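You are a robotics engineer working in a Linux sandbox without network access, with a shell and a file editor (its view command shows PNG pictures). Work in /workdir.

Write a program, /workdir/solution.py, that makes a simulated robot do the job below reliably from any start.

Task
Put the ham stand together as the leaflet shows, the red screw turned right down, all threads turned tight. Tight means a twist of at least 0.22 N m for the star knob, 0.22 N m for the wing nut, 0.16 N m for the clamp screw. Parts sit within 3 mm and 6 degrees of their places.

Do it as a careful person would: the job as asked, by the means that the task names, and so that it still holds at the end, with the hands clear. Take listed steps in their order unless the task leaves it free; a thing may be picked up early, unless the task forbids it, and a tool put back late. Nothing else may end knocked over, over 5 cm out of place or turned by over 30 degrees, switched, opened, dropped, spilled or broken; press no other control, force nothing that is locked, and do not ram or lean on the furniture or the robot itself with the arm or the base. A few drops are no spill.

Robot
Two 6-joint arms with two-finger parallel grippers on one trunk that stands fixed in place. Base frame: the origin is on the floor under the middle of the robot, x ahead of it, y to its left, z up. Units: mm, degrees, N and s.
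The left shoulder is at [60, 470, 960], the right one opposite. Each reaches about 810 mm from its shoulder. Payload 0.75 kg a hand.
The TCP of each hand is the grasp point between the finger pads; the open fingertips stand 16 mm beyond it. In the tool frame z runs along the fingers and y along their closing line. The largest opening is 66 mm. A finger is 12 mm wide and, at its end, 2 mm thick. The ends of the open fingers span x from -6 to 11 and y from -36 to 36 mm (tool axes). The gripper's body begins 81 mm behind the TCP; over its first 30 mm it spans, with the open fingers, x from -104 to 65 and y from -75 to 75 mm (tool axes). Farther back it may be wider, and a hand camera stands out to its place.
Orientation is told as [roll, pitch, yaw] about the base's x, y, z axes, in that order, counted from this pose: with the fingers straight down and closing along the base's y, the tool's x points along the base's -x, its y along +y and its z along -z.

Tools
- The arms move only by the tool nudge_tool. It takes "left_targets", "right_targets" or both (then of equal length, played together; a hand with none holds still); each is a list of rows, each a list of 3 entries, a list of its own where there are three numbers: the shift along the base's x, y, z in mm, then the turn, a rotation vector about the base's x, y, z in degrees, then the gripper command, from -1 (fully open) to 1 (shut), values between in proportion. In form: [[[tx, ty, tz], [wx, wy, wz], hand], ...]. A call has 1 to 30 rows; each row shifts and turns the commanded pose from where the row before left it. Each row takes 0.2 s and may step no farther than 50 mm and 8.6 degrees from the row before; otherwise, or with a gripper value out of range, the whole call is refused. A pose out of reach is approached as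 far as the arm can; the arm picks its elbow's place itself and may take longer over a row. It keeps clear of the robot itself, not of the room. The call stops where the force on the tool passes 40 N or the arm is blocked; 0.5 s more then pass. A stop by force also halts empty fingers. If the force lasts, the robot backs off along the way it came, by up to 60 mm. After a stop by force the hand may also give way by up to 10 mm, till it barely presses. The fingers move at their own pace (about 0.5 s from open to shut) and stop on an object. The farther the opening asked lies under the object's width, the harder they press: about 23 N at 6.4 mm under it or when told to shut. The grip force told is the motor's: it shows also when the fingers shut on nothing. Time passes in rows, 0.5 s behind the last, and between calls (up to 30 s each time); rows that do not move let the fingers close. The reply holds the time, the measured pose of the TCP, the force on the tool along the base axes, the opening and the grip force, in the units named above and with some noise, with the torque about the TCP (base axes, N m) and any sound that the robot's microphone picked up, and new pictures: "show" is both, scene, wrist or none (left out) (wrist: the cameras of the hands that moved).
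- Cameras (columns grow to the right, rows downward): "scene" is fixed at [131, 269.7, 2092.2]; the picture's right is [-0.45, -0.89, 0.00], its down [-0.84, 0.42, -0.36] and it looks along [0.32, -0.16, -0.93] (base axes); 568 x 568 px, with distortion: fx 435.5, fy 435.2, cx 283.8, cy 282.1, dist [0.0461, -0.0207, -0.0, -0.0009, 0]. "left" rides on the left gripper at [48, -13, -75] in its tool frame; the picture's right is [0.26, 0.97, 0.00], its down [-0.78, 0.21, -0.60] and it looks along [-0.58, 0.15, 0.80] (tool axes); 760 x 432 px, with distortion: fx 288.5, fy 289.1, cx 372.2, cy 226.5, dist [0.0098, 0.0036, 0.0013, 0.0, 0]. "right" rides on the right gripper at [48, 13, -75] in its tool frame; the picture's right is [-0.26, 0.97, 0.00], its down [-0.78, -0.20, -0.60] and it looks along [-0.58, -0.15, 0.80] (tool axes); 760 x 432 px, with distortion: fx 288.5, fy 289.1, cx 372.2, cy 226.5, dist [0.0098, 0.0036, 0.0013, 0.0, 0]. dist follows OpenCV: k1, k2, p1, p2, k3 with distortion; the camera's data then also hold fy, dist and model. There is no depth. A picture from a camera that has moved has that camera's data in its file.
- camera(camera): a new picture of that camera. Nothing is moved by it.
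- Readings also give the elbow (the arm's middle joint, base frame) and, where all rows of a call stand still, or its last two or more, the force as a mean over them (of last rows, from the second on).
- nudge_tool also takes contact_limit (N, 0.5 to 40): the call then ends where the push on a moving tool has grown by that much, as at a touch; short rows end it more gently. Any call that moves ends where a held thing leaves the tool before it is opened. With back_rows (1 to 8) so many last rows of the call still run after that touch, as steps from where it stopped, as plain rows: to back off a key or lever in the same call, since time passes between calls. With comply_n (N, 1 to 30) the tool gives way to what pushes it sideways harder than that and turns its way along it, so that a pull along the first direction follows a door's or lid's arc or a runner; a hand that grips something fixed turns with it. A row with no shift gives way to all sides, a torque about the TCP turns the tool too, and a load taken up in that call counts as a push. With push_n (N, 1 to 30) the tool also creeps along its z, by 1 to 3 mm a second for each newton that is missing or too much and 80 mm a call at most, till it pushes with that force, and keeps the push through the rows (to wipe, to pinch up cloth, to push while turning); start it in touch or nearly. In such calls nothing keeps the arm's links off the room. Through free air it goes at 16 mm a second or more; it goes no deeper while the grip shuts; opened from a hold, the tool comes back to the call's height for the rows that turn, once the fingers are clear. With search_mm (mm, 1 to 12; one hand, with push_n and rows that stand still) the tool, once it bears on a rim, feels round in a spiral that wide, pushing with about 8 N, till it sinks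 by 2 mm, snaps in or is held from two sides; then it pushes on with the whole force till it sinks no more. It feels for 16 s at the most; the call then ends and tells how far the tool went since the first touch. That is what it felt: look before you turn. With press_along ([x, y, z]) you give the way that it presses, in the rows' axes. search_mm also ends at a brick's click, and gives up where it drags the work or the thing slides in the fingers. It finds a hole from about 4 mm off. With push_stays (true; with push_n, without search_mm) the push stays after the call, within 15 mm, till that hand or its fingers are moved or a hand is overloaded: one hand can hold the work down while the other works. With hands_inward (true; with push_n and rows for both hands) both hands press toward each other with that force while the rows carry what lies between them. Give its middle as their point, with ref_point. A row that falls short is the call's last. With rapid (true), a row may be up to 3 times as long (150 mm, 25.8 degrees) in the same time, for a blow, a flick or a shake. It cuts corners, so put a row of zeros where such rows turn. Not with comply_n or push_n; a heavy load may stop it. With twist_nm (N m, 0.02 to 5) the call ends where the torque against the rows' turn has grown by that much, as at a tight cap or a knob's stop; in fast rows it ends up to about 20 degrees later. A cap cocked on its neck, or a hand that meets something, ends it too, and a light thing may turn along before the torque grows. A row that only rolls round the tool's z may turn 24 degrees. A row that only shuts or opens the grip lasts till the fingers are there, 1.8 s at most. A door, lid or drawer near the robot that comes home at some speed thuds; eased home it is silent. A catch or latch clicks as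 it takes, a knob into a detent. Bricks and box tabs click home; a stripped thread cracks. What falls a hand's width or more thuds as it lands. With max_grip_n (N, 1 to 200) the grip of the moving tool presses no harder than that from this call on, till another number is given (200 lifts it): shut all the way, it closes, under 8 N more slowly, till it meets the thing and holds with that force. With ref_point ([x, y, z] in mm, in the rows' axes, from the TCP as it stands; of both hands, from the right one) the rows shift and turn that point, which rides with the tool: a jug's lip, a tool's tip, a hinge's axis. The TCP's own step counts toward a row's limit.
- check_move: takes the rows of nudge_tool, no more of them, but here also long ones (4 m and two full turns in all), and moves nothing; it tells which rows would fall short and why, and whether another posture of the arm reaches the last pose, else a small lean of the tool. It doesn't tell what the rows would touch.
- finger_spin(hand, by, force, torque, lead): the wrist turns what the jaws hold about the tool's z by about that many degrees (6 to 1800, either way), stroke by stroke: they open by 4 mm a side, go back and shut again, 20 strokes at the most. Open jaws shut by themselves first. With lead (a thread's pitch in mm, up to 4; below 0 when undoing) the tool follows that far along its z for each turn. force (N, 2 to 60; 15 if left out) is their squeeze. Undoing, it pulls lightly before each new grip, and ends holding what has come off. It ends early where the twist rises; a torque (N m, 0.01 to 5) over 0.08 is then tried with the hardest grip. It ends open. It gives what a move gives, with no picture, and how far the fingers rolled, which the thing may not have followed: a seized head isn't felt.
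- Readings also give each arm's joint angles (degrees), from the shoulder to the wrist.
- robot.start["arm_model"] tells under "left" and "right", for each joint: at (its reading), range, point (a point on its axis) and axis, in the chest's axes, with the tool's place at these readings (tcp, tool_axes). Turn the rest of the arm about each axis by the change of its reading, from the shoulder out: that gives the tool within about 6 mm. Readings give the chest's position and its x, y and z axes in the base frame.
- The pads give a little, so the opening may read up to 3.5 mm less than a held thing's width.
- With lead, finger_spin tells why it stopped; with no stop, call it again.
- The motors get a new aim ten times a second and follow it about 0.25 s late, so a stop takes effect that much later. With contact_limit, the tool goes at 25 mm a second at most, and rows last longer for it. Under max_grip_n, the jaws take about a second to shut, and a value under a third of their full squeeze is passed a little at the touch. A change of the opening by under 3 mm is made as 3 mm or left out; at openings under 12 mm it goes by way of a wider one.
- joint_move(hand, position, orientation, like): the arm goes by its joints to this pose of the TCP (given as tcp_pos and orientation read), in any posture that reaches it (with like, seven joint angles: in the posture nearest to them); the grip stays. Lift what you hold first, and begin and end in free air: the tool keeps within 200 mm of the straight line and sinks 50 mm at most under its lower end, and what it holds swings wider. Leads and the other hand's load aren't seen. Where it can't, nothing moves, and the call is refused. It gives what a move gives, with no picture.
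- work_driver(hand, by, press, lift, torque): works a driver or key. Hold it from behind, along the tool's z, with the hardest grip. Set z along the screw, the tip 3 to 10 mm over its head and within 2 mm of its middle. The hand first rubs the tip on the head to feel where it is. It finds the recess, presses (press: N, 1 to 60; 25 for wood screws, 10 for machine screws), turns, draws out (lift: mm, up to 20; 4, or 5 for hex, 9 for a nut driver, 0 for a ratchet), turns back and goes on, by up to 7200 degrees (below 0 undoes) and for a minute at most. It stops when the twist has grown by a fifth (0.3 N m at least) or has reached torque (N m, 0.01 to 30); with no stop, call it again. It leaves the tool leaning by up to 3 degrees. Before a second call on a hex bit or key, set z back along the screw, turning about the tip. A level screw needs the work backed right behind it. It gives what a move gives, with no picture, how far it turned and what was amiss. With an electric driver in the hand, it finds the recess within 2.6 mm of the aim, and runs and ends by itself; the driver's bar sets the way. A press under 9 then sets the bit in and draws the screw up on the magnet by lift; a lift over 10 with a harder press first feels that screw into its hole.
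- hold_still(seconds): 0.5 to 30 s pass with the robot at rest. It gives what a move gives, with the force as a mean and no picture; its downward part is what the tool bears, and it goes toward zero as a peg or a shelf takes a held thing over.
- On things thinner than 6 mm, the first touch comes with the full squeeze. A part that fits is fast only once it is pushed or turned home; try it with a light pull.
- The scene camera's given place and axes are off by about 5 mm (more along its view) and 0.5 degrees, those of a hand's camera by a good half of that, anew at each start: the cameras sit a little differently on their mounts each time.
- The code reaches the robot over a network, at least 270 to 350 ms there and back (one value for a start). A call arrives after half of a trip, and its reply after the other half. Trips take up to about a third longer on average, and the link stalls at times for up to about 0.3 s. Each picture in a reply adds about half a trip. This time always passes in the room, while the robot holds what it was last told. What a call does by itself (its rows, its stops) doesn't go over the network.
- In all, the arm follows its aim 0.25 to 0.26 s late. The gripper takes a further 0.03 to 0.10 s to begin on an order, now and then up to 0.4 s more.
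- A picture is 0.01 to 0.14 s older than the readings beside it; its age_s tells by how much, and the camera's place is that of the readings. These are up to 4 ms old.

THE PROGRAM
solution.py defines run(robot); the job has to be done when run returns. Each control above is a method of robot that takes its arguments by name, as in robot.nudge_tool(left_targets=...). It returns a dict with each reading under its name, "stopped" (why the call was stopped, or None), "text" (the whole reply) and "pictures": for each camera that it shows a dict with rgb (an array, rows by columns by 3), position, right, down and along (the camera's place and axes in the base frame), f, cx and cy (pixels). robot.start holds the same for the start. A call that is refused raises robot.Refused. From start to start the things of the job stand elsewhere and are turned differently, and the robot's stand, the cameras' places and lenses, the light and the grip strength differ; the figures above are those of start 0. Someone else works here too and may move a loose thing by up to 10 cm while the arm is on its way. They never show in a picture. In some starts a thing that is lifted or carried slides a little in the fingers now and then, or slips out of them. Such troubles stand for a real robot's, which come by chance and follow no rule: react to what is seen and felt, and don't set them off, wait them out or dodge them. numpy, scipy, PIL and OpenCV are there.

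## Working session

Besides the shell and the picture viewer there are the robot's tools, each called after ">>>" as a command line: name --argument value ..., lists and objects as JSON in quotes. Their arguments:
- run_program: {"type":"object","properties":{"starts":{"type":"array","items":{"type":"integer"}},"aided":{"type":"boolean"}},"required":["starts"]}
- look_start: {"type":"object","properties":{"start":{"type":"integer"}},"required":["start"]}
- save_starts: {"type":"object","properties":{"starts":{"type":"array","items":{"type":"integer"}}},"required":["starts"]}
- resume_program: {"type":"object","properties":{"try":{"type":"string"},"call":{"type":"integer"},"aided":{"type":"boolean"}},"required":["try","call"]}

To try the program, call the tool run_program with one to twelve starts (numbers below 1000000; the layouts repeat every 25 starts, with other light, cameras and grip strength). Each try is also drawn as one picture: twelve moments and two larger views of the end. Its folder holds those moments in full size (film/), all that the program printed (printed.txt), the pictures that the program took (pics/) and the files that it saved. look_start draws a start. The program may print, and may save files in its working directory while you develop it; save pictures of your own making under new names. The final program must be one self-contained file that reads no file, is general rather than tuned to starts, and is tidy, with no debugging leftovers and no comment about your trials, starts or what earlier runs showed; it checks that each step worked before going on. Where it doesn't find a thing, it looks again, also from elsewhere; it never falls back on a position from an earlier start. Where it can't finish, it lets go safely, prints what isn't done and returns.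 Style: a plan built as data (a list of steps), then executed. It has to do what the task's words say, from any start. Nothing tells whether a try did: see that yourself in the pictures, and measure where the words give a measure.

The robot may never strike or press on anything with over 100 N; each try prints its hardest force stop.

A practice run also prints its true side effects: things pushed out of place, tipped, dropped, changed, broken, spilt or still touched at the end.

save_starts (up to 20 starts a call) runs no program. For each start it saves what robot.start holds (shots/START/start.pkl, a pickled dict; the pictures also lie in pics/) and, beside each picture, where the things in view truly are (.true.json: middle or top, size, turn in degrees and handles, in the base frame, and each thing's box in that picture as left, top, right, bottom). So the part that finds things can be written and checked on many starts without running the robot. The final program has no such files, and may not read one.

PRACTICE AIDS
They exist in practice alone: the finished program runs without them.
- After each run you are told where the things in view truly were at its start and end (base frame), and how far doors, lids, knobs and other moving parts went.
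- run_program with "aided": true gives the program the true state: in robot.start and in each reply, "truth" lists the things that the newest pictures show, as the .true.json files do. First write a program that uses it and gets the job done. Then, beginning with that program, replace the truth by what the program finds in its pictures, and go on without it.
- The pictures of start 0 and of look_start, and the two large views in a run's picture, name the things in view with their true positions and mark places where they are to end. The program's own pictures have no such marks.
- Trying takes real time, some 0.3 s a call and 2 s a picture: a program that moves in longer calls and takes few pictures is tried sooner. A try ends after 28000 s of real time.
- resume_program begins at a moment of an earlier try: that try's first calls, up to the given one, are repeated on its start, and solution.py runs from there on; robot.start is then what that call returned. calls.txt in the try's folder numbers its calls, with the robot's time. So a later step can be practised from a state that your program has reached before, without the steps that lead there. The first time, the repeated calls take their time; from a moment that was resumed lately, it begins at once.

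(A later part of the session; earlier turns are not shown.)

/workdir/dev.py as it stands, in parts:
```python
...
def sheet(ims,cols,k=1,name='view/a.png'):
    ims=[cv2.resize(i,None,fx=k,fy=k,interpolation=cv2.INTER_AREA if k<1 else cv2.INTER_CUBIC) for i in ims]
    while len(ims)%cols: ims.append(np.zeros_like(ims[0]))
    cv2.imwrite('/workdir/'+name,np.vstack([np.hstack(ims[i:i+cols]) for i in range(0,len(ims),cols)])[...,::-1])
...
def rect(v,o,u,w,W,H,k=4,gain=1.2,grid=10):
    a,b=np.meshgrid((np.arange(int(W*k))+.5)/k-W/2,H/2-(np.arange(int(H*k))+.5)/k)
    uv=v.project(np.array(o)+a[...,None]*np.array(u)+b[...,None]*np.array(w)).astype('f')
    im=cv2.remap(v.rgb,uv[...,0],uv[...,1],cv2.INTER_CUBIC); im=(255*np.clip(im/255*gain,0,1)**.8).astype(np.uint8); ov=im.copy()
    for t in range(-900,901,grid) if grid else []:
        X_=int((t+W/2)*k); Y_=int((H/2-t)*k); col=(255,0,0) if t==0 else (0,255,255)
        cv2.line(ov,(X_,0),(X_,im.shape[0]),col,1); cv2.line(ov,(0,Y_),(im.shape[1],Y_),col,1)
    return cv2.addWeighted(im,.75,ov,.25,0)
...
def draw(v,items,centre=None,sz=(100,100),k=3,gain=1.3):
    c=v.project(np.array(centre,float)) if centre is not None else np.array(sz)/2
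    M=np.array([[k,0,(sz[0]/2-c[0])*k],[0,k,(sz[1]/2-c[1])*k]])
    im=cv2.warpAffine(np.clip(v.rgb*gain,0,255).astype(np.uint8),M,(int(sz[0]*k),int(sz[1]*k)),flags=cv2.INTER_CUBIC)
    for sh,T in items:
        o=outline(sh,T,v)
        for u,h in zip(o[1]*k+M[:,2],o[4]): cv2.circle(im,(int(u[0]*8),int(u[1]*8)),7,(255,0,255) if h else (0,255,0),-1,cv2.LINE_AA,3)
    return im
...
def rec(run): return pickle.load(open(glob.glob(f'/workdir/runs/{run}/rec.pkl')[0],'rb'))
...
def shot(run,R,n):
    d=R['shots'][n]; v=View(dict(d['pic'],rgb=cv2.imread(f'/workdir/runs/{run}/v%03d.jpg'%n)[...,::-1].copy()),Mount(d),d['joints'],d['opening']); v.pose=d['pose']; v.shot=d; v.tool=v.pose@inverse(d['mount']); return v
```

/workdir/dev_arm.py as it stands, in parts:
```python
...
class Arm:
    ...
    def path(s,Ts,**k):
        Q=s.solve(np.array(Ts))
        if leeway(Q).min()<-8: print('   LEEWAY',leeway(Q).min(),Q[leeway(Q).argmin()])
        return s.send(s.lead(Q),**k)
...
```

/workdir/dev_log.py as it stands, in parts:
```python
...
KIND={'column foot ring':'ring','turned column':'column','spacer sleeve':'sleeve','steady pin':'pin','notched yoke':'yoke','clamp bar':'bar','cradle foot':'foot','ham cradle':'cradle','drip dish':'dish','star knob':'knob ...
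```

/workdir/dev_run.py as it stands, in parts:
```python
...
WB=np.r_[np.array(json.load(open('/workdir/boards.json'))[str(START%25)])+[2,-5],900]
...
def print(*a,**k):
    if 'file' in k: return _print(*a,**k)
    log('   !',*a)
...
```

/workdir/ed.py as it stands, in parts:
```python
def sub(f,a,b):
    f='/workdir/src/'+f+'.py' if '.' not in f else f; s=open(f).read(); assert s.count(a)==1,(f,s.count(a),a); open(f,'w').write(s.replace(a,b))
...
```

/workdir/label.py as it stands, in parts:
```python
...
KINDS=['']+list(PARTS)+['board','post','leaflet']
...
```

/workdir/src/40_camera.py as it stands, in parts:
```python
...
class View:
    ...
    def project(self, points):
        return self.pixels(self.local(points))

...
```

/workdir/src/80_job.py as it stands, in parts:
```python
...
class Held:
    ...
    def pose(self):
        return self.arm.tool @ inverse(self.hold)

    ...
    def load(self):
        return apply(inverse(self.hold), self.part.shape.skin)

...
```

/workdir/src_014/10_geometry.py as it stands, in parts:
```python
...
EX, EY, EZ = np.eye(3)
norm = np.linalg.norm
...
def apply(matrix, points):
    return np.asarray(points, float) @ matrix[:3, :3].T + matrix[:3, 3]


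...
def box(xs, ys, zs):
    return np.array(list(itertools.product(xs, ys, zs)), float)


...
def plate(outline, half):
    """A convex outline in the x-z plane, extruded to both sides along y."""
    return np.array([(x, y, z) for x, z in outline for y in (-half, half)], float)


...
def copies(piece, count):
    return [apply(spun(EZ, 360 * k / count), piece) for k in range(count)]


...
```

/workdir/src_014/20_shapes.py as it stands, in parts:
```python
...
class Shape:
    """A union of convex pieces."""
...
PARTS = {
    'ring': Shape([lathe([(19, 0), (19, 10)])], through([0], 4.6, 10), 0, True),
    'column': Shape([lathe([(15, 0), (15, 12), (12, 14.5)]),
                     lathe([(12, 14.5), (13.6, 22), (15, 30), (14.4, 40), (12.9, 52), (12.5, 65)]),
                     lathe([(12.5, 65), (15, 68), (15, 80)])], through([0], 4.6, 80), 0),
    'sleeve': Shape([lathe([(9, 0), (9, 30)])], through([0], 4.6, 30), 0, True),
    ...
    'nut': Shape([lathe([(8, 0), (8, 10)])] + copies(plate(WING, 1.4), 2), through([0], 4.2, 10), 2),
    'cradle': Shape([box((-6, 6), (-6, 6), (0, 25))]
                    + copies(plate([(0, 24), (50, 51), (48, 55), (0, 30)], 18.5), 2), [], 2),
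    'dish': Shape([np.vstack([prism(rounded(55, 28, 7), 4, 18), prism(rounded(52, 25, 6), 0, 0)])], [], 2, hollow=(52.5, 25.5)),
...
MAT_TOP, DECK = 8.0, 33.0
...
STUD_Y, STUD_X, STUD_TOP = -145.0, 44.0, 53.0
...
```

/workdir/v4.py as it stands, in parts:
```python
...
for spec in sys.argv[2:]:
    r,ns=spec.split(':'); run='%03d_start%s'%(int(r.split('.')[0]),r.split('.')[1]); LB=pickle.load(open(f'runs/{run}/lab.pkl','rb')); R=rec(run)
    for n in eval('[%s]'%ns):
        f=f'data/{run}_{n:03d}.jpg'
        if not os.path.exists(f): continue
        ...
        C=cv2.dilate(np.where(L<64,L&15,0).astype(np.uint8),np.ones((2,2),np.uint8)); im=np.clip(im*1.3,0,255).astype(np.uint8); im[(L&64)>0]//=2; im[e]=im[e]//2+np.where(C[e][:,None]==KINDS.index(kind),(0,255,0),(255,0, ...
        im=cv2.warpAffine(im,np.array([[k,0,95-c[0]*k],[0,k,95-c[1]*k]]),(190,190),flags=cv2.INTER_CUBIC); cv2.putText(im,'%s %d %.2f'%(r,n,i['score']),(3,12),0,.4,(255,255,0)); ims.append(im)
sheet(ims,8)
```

```bash
cd /workdir; export OPENBLAS_NUM_THREADS=1; sleep 100; cat lab_a.log lab_b.log; cat > v5.py <<'E'
# v5.py KIND RUN.. : sheet of labelled views in which KIND is close
from label import *
ims=[]; kind=sys.argv[1]; k=float(os.environ.get('Z',1)); D=float(os.environ.get('D',135)); every=int(os.environ.get('EV',1)); cnt=0
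for r in sys.argv[2:]:
    run='%03d_start%s'%(int(r.split('.')[0]),r.split('.')[1]); LB=pickle.load(open(f'runs/{run}/lab.pkl','rb')); R=rec(run)
    for n in LB:
        f=f'data/{run}_{n:03d}.jpg'
        if not os.path.exists(f): continue
        I=[i for i in LB[n]['items'] if i['kind']==kind]
        if not I: continue
        i=min(I,key=lambda i:norm(apply(i['pose'],PARTS[kind].middle)-LB[n]['pose'][:3,3]))
        if norm(apply(i['pose'],PARTS[kind].middle)-LB[n]['pose'][:3,3])>D: continue
        cnt+=1
        if cnt%every: continue
        im=cv2.imread(f); L=cv2.imread(f[:-3]+'png',0); e=cv2.morphologyEx(L,cv2.MORPH_GRADIENT,np.ones((2,2),np.uint8))>0; v=shot(run,R,n); v.pose=LB[n]['pose']; c=v.project(apply(i['pose'],PARTS[kind].middle))
        C=cv2.dilate(np.where(L<64,L&15,0).astype(np.uint8),np.ones((2,2),np.uint8)); im=np.clip(im*1.3,0,255).astype(np.uint8); im[(L&64)>0]//=2; im[e]=im[e]//2+np.where(C[e][:,None]==KINDS.index(kind),(0,255,0),(255,0,0))//2
        im=cv2.warpAffine(im,np.array([[k,0,80-c[0]*k],[0,k,80-c[1]*k]]),(160,160),flags=cv2.INTER_CUBIC); cv2.putText(im,'%s %d %.2f'%(r[3:],n,i['score']),(3,12),0,.4,(255,255,0)); ims.append(im)
print(len(ims)); sheet(ims[:80],10)
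E
rm -f view/*.png; Z=1.1 EV=3 python v5.py nut 16.8 16.10 16.12
```

```text
016_start8 40
016_start9 96
016_start13 45
016_start10 53
016_start11 46
016_start12 71
145
```

View /workdir/view/a.png

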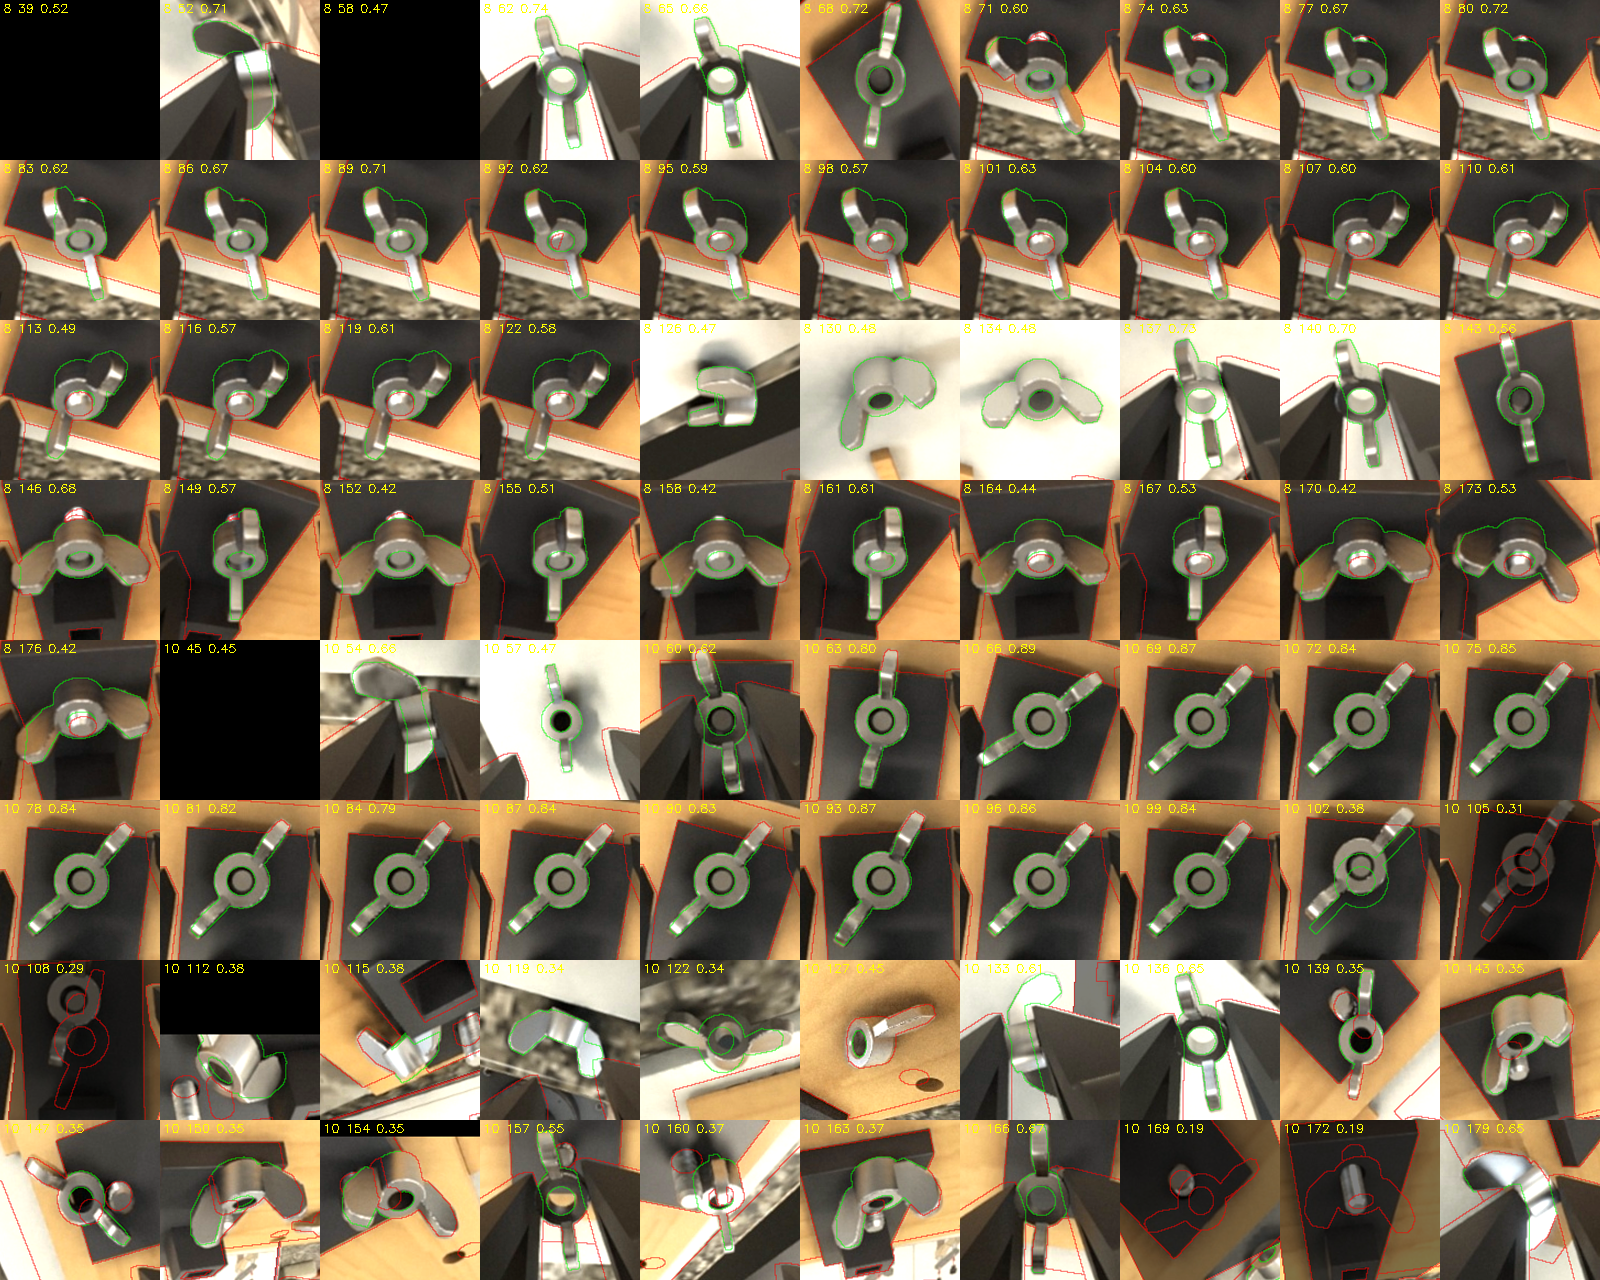

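```bash
cd /workdir; export OPENBLAS_NUM_THREADS=1; for f in data/016_start10_*.jpg; do n=${f##*_}; n=${n%.jpg}; if [ $((10#$n)) -gt 100 ]; then rm $f ${f%.jpg}.png; fi; done; rm -f view/*.png; Z=1.1 EV=2 python v5.py nut 16.12; mv view/a.png view/b.png;  Z=.55 EV=1 D=170 python v5.py cradle 16.8 16.12
```

```text
79
70
```

View /workdir/view/b.png

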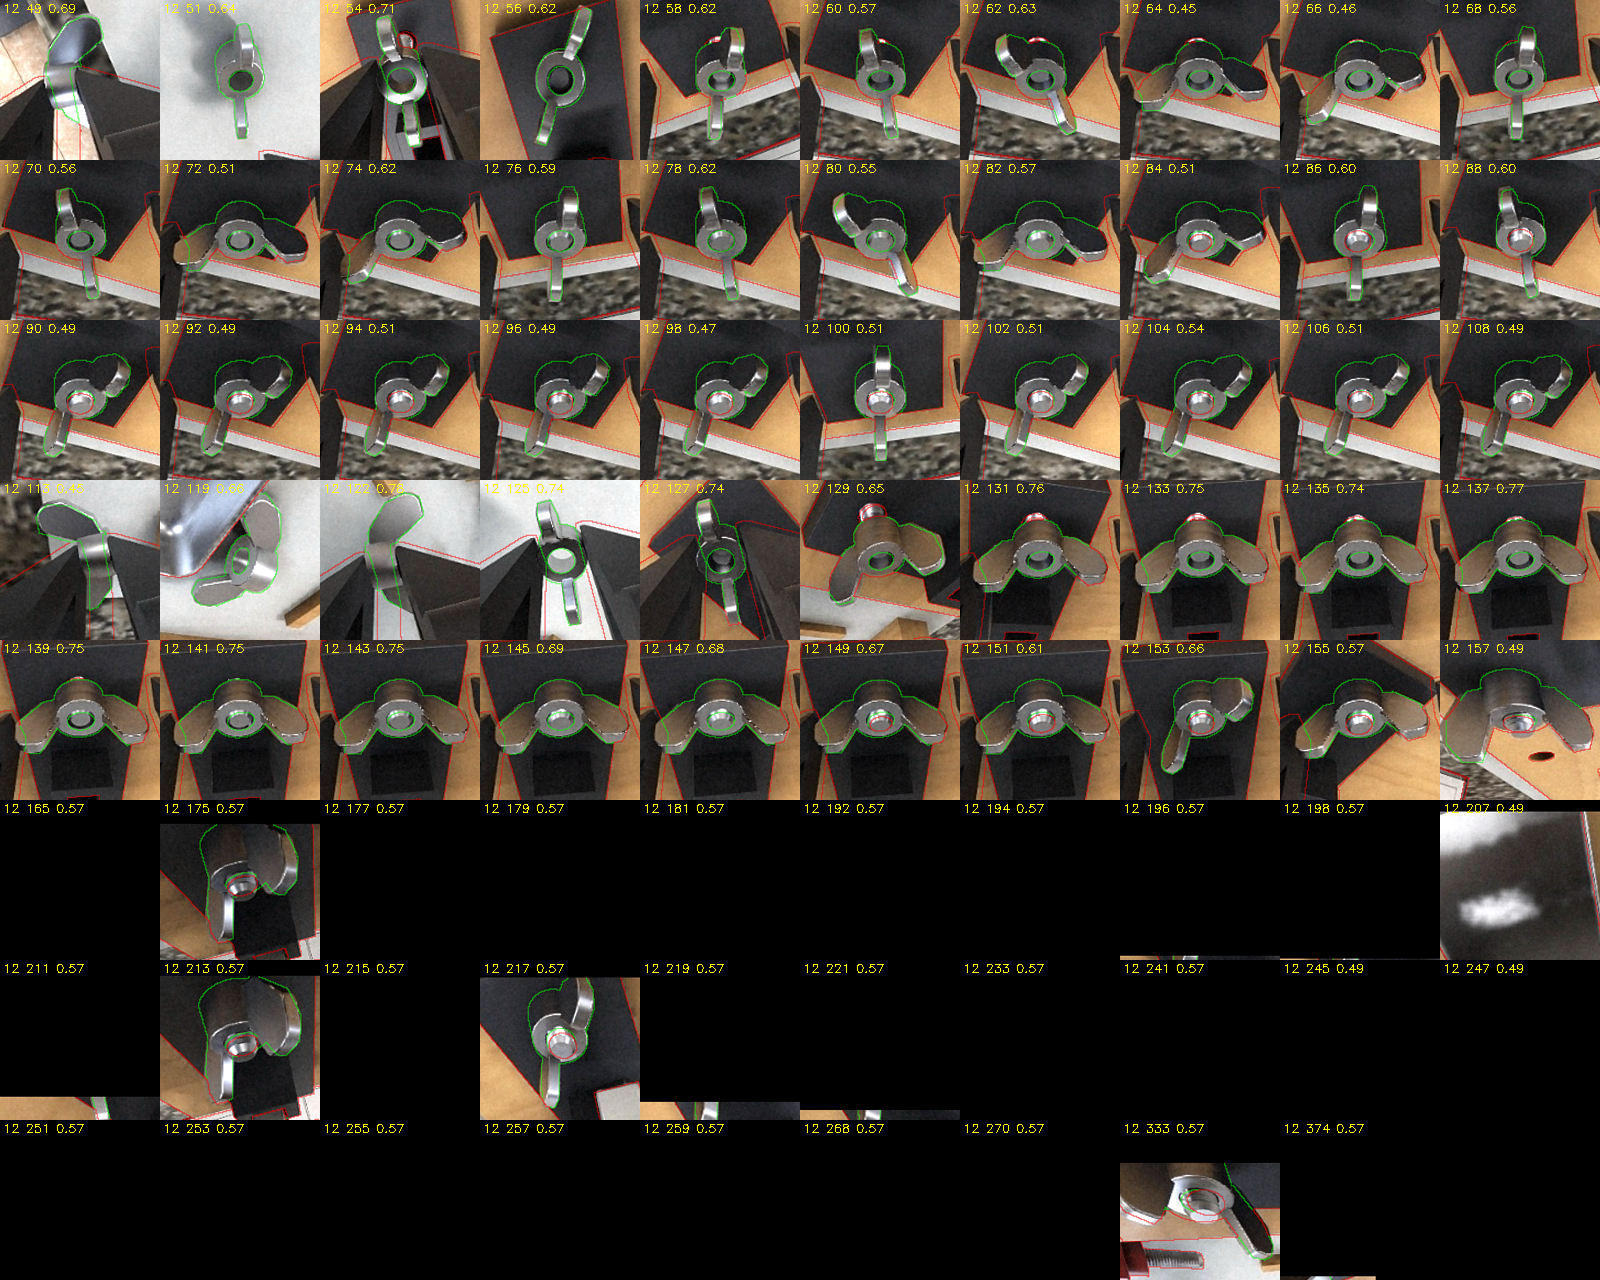

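View /workdir/view/a.png

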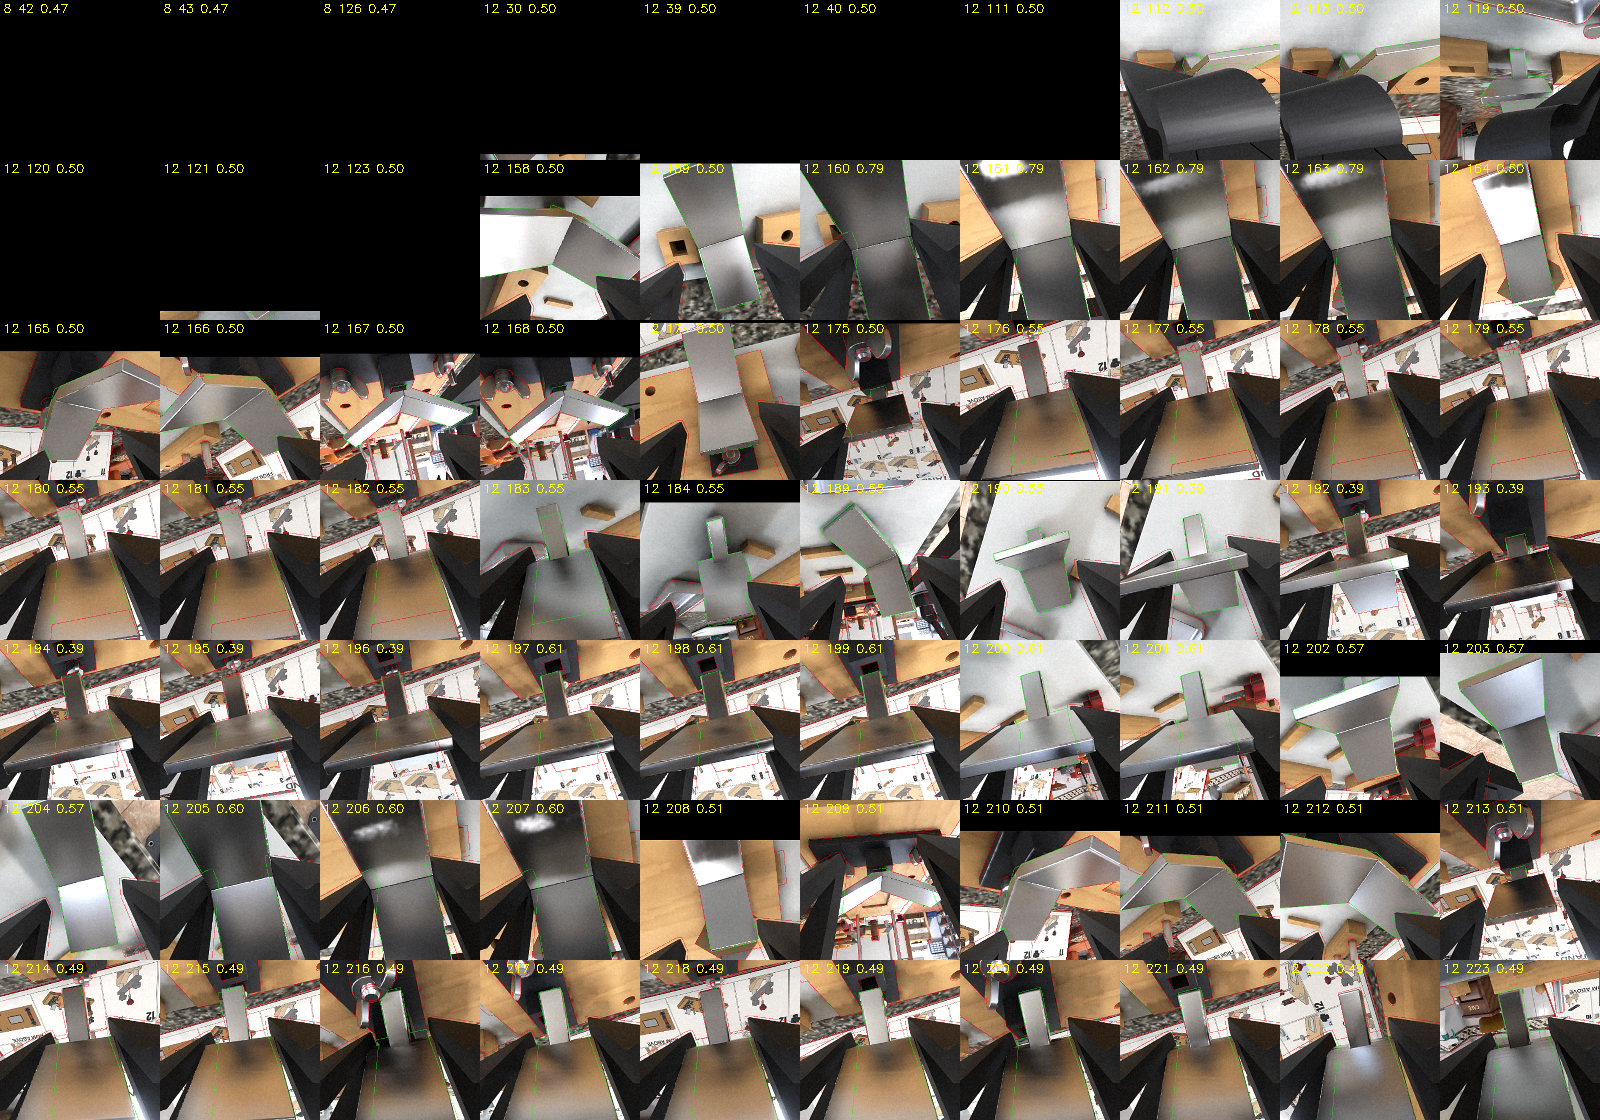

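```bash
cd /workdir; export OPENBLAS_NUM_THREADS=1; cat > t.py <<'E'
from label import *
R=rec('016_start12'); WB=R['WB']; seen={}
for s in R['shots']:
    for t in s['truth']:
        if t['name'] in KIND: seen[KIND[t['name']]]=t['size']
for k,v in seen.items(): print(k,v,(PARTS[k].high-PARTS[k].low).round(1))
for n in (164,165,167,208,209,210):
    print(n,[(t['name'],(t['centre']-WB).round(1),t['foot_top_z'],t['yaw'],t['tilt']) for t in R['shots'][n]['truth'] if 'cradle' in t['name']])
LB=pickle.load(open('runs/016_start12/lab.pkl','rb')); ims=[]
for n in (165,166,167,209,210,211,212,175):
    v=shot('016_start12',R,n); v.pose=LB[n]['pose']; T=pose((0,STUD_Y,DECK+8))
    ims.append(draw(v,[(PARTS['cradle'],T),(PARTS['foot'],pose((0,STUD_Y,DECK)))],(0,STUD_Y,75),(260,200),1.53,1.2))
sheet(ims,4)
E
rm -f view/*.png; python t.py
```

```text
ring [38.0, 38.0, 10.0] [38.1 38.1 10. ]
column [29.0, 29.0, 80.0] [30.1 30.1 80. ]
sleeve [18.0, 18.0, 30.0] [18.1 18.1 30. ]
pin [12.0, 12.0, 60.0] [12. 12. 60.]
yoke [128.0, 26.0, 28.0] [128.  26.  28.]
bar [128.0, 26.0, 12.0] [128.  26.  12.]
foot [120.0, 44.0, 28.0] [120.  44.  28.]
cradle [100.0, 38.0, 56.0] [100.  37.  55.]
dish [110.0, 56.0, 18.0] [110.  56.  18.]
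knob [34.0, 29.0, 27.0] [34.  30.2 27. ]
nut [40.0, 16.0, 20.0] [40.  16.1 19.6]
164 [('cradle foot', array([  -1., -146.,   47.]), [933.0, 961.0], 180.0, 0), ('ham cradle', array([  -1., -146.,   69.]), [941.0, 996.0], -179.0, 0)]
165 [('cradle foot', array([  -1., -146.,   47.]), [933.0, 961.0], 180.0, 0), ('ham cradle', array([  -1., -146.,   69.]), [941.0, 996.0], -179.0, 0)]
167 [('cradle foot', array([  -1., -146.,   47.]), [933.0, 961.0], 180.0, 0), ('ham cradle', array([  -1., -146.,   69.]), [941.0, 996.0], -179.0, 0)]
208 [('cradle foot', array([  -1., -146.,   47.]), [933.0, 961.0], 180.0, 0), ('ham cradle', array([  -1., -146.,   69.]), [941.0, 996.0], 0.0, 0)]
209 [('cradle foot', array([  -1., -146.,   47.]), [933.0, 961.0], 180.0, 0), ('ham cradle', array([  -1., -146.,   69.]), [941.0, 996.0], 0.0, 0)]
210 [('cradle foot', array([  -1., -146.,   47.]), [933.0, 961.0], 180.0, 0), ('ham cradle', array([  -1., -146.,   69.]), [941.0, 996.0], 0.0, 0)]
```

View /workdir/view/a.png

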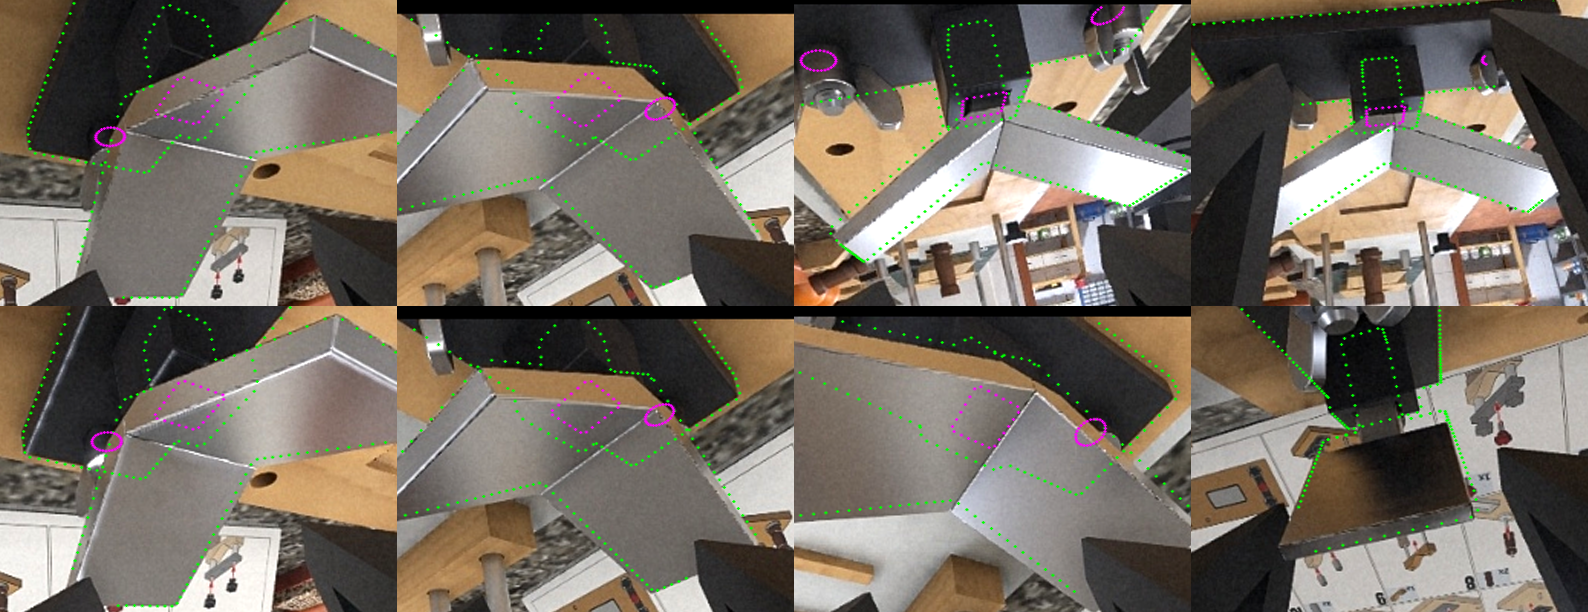

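```bash
cd /workdir; export OPENBLAS_NUM_THREADS=1; cat > t.py <<'E'
from label import *
R=rec('016_start12'); WB=R['WB']
LB=pickle.load(open('runs/016_start12/lab.pkl','rb')); ims=[]
for n in (165,166,167,209,210,211):
    v=shot('016_start12',R,n); v.pose=LB[n]['pose']; print(n,v.pose[:3,3].round())
    y=STUD_Y+19*np.sign(v.pose[1,3]-STUD_Y)
    ims.append(rect(v,(0,y,41+40),EX,EZ,120,50,6.5,1.2,10))
sheet(ims,2)
E
rm -f view/*.png; python t.py
```

```text
165 [ -77. -209.  137.]
166 [-83. -93. 139.]
167 [  27. -283.  121.]
209 [  12. -283.  130.]
210 [ -74. -209.  135.]
211 [-85. -91. 141.]
```

View /workdir/view/a.png

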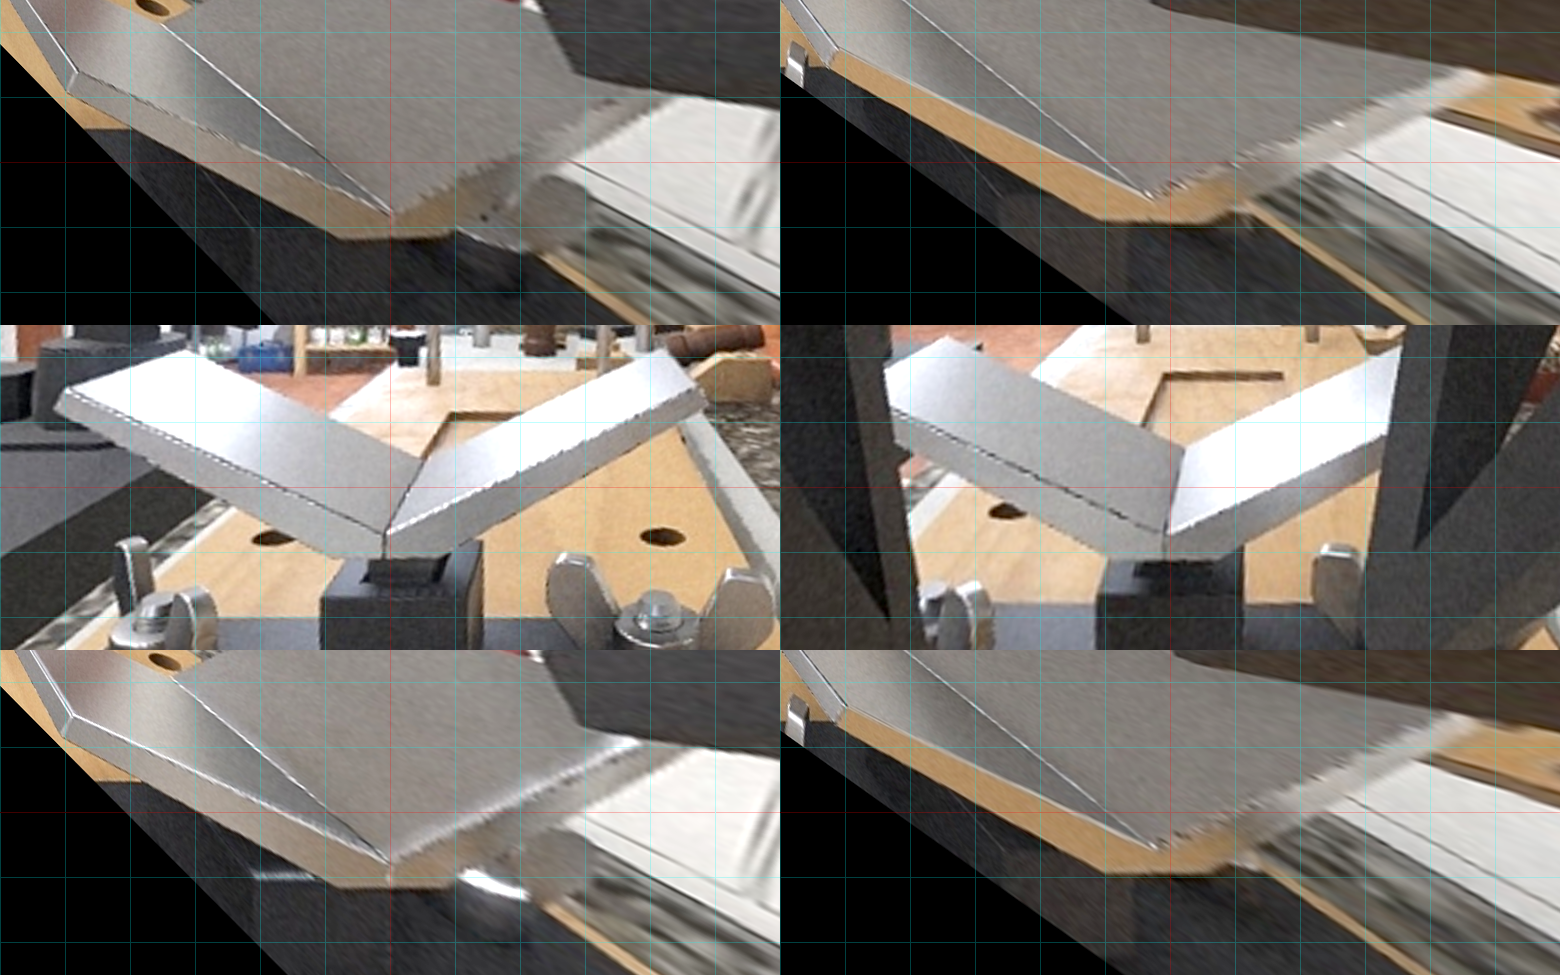

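```bash
cd /workdir; export OPENBLAS_NUM_THREADS=1; cat ed.py lab1.py; python - <<'E'
from ed import *
sub('src/20_shapes.py',"""Shape([box((-6, 6), (-6, 6), (0, 25))]
                    + copies(plate([(0, 24), (50, 51), (48, 55), (0, 30)], 18.5), 2), [], 2),""","""Shape([box((-6, 6), (-6, 6), (0, 30))]
                    + copies(plate([(0, 29), (8, 29), (50, 51.5), (48.3, 55.5), (0, 33)], 19), 2), [], 2),""")
E
ls data/*.jpg > keep.txt; ls runs/01[4-6]*/lab.pkl; rm -f view/*.png; Z=.6 EV=1 D=150 python v5.py dish 16.12 16.8 14.0 14.2 14.4;  mv view/a.png view/b.png; Z=.8 EV=2 D=130 python v5.py pin 16.12 16.8 14.0 14.2 14.4
```

```text
def sub(f,a,b):
    f='/workdir/src/'+f+'.py' if '.' not in f else f; s=open(f).read(); assert s.count(a)==1,(f,s.count(a),a); open(f,'w').write(s.replace(a,b))
def between(f,a,b,new):
    f='/workdir/src/'+f+'.py' if '.' not in f else f; s=open(f).read(); assert s.count(a)==1,(f,s.count(a),a); i=s.index(a); j=s.index(b,i) if b else len(s); open(f,'w').write(s[:i]+new+s[j:])
from dev import *
View.border=grad_border
ims=[]
for run in RUNS:
    D,arms,V=loadal(run); W=D['W']; out=[]; T0=[t for t in D['things'] if t['name'] in KIND]
    for t in T0:
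        k=KIND[t['name']]; sh=PARTS[k]; c=np.array(t['centre'])-W
        seen=[i for i,v in enumerate(V) if any(u['name']==t['name'] and norm(np.subtract(u['centre'],t['centre']))<3 for u in v.shot['truth'] or [])]
        side='left' if c[1]>0 else 'right'
        S=[v for v in V if v.arm and v.arm.side==side and v.shot['kind']!='home' and v.shows(c[None])[0]]; S.sort(key=lambda v:norm(v.pose[:3,3]-c)); S=S[:7]
        res=[]
        for T in truth_poses(t,W):
            U,q,_=refine({k:sh},T,S,[.5,.5,.5]+([.01,.01,.7] if t['tilt']==0 else [1.5]*3),(4,2.5,2)); 
            e=0
            for v in S:
                o=outline(sh,U,v)
                if len(o[0]):
                    n=o[2]; f=lambda d:cv2.remap(v.soft,(o[1]+n*d)[None].astype('f'),None,cv2.INTER_LINEAR)[0]
                    e+=np.average(np.minimum(norm(f(1)-f(-1),axis=1),.25),weights=o[3])
            res.append((e/max(len(S),1)*q,q,U,T))
        e,q,U,T=max(res,key=lambda r:r[0]); out.append(dict(kind=k,pose=U,truth=t,seen=seen,q=q,d=apply(U,sh.middle)-c))
        if t['tilt'] and S: 
            im=draw(S[0],[(sh,U)],c,(2.3*sh.radius*288/norm(S[0].pose[:3,3]-c),)*2,100/(2.3*sh.radius*288/norm(S[0].pose[:3,3]-c))+1e-6); im=cv2.resize(im,(100,100)); cv2.putText(im,f'{run[-2:]}.{len(out)-1}',(0,10),0,.4,(255,255,0)); ims.append((k,im))
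    pickle.dump(out,open(f'runs/{run}/parts1.pkl','wb'))
    print(run[-2:],*[np.median([o['d'] for o in out if s*o['pose'][1,3]>0],0).round(1) for s in(1,-1)],end='; ')
ims.sort(key=lambda a:a[0]); sheet([a[1] for a in ims],15)
runs/014_start0/lab.pkl
runs/014_start1/lab.pkl
runs/014_start2/lab.pkl
runs/014_start3/lab.pkl
runs/014_start4/lab.pkl
runs/014_start5/lab.pkl
runs/015_start0/lab.pkl
runs/015_start2/lab.pkl
runs/015_start4/lab.pkl
runs/015_start6/lab.pkl
runs/016_start10/lab.pkl
runs/016_start11/lab.pkl
runs/016_start12/lab.pkl
runs/016_start13/lab.pkl
runs/016_start8/lab.pkl
runs/016_start9/lab.pkl
103
48
```

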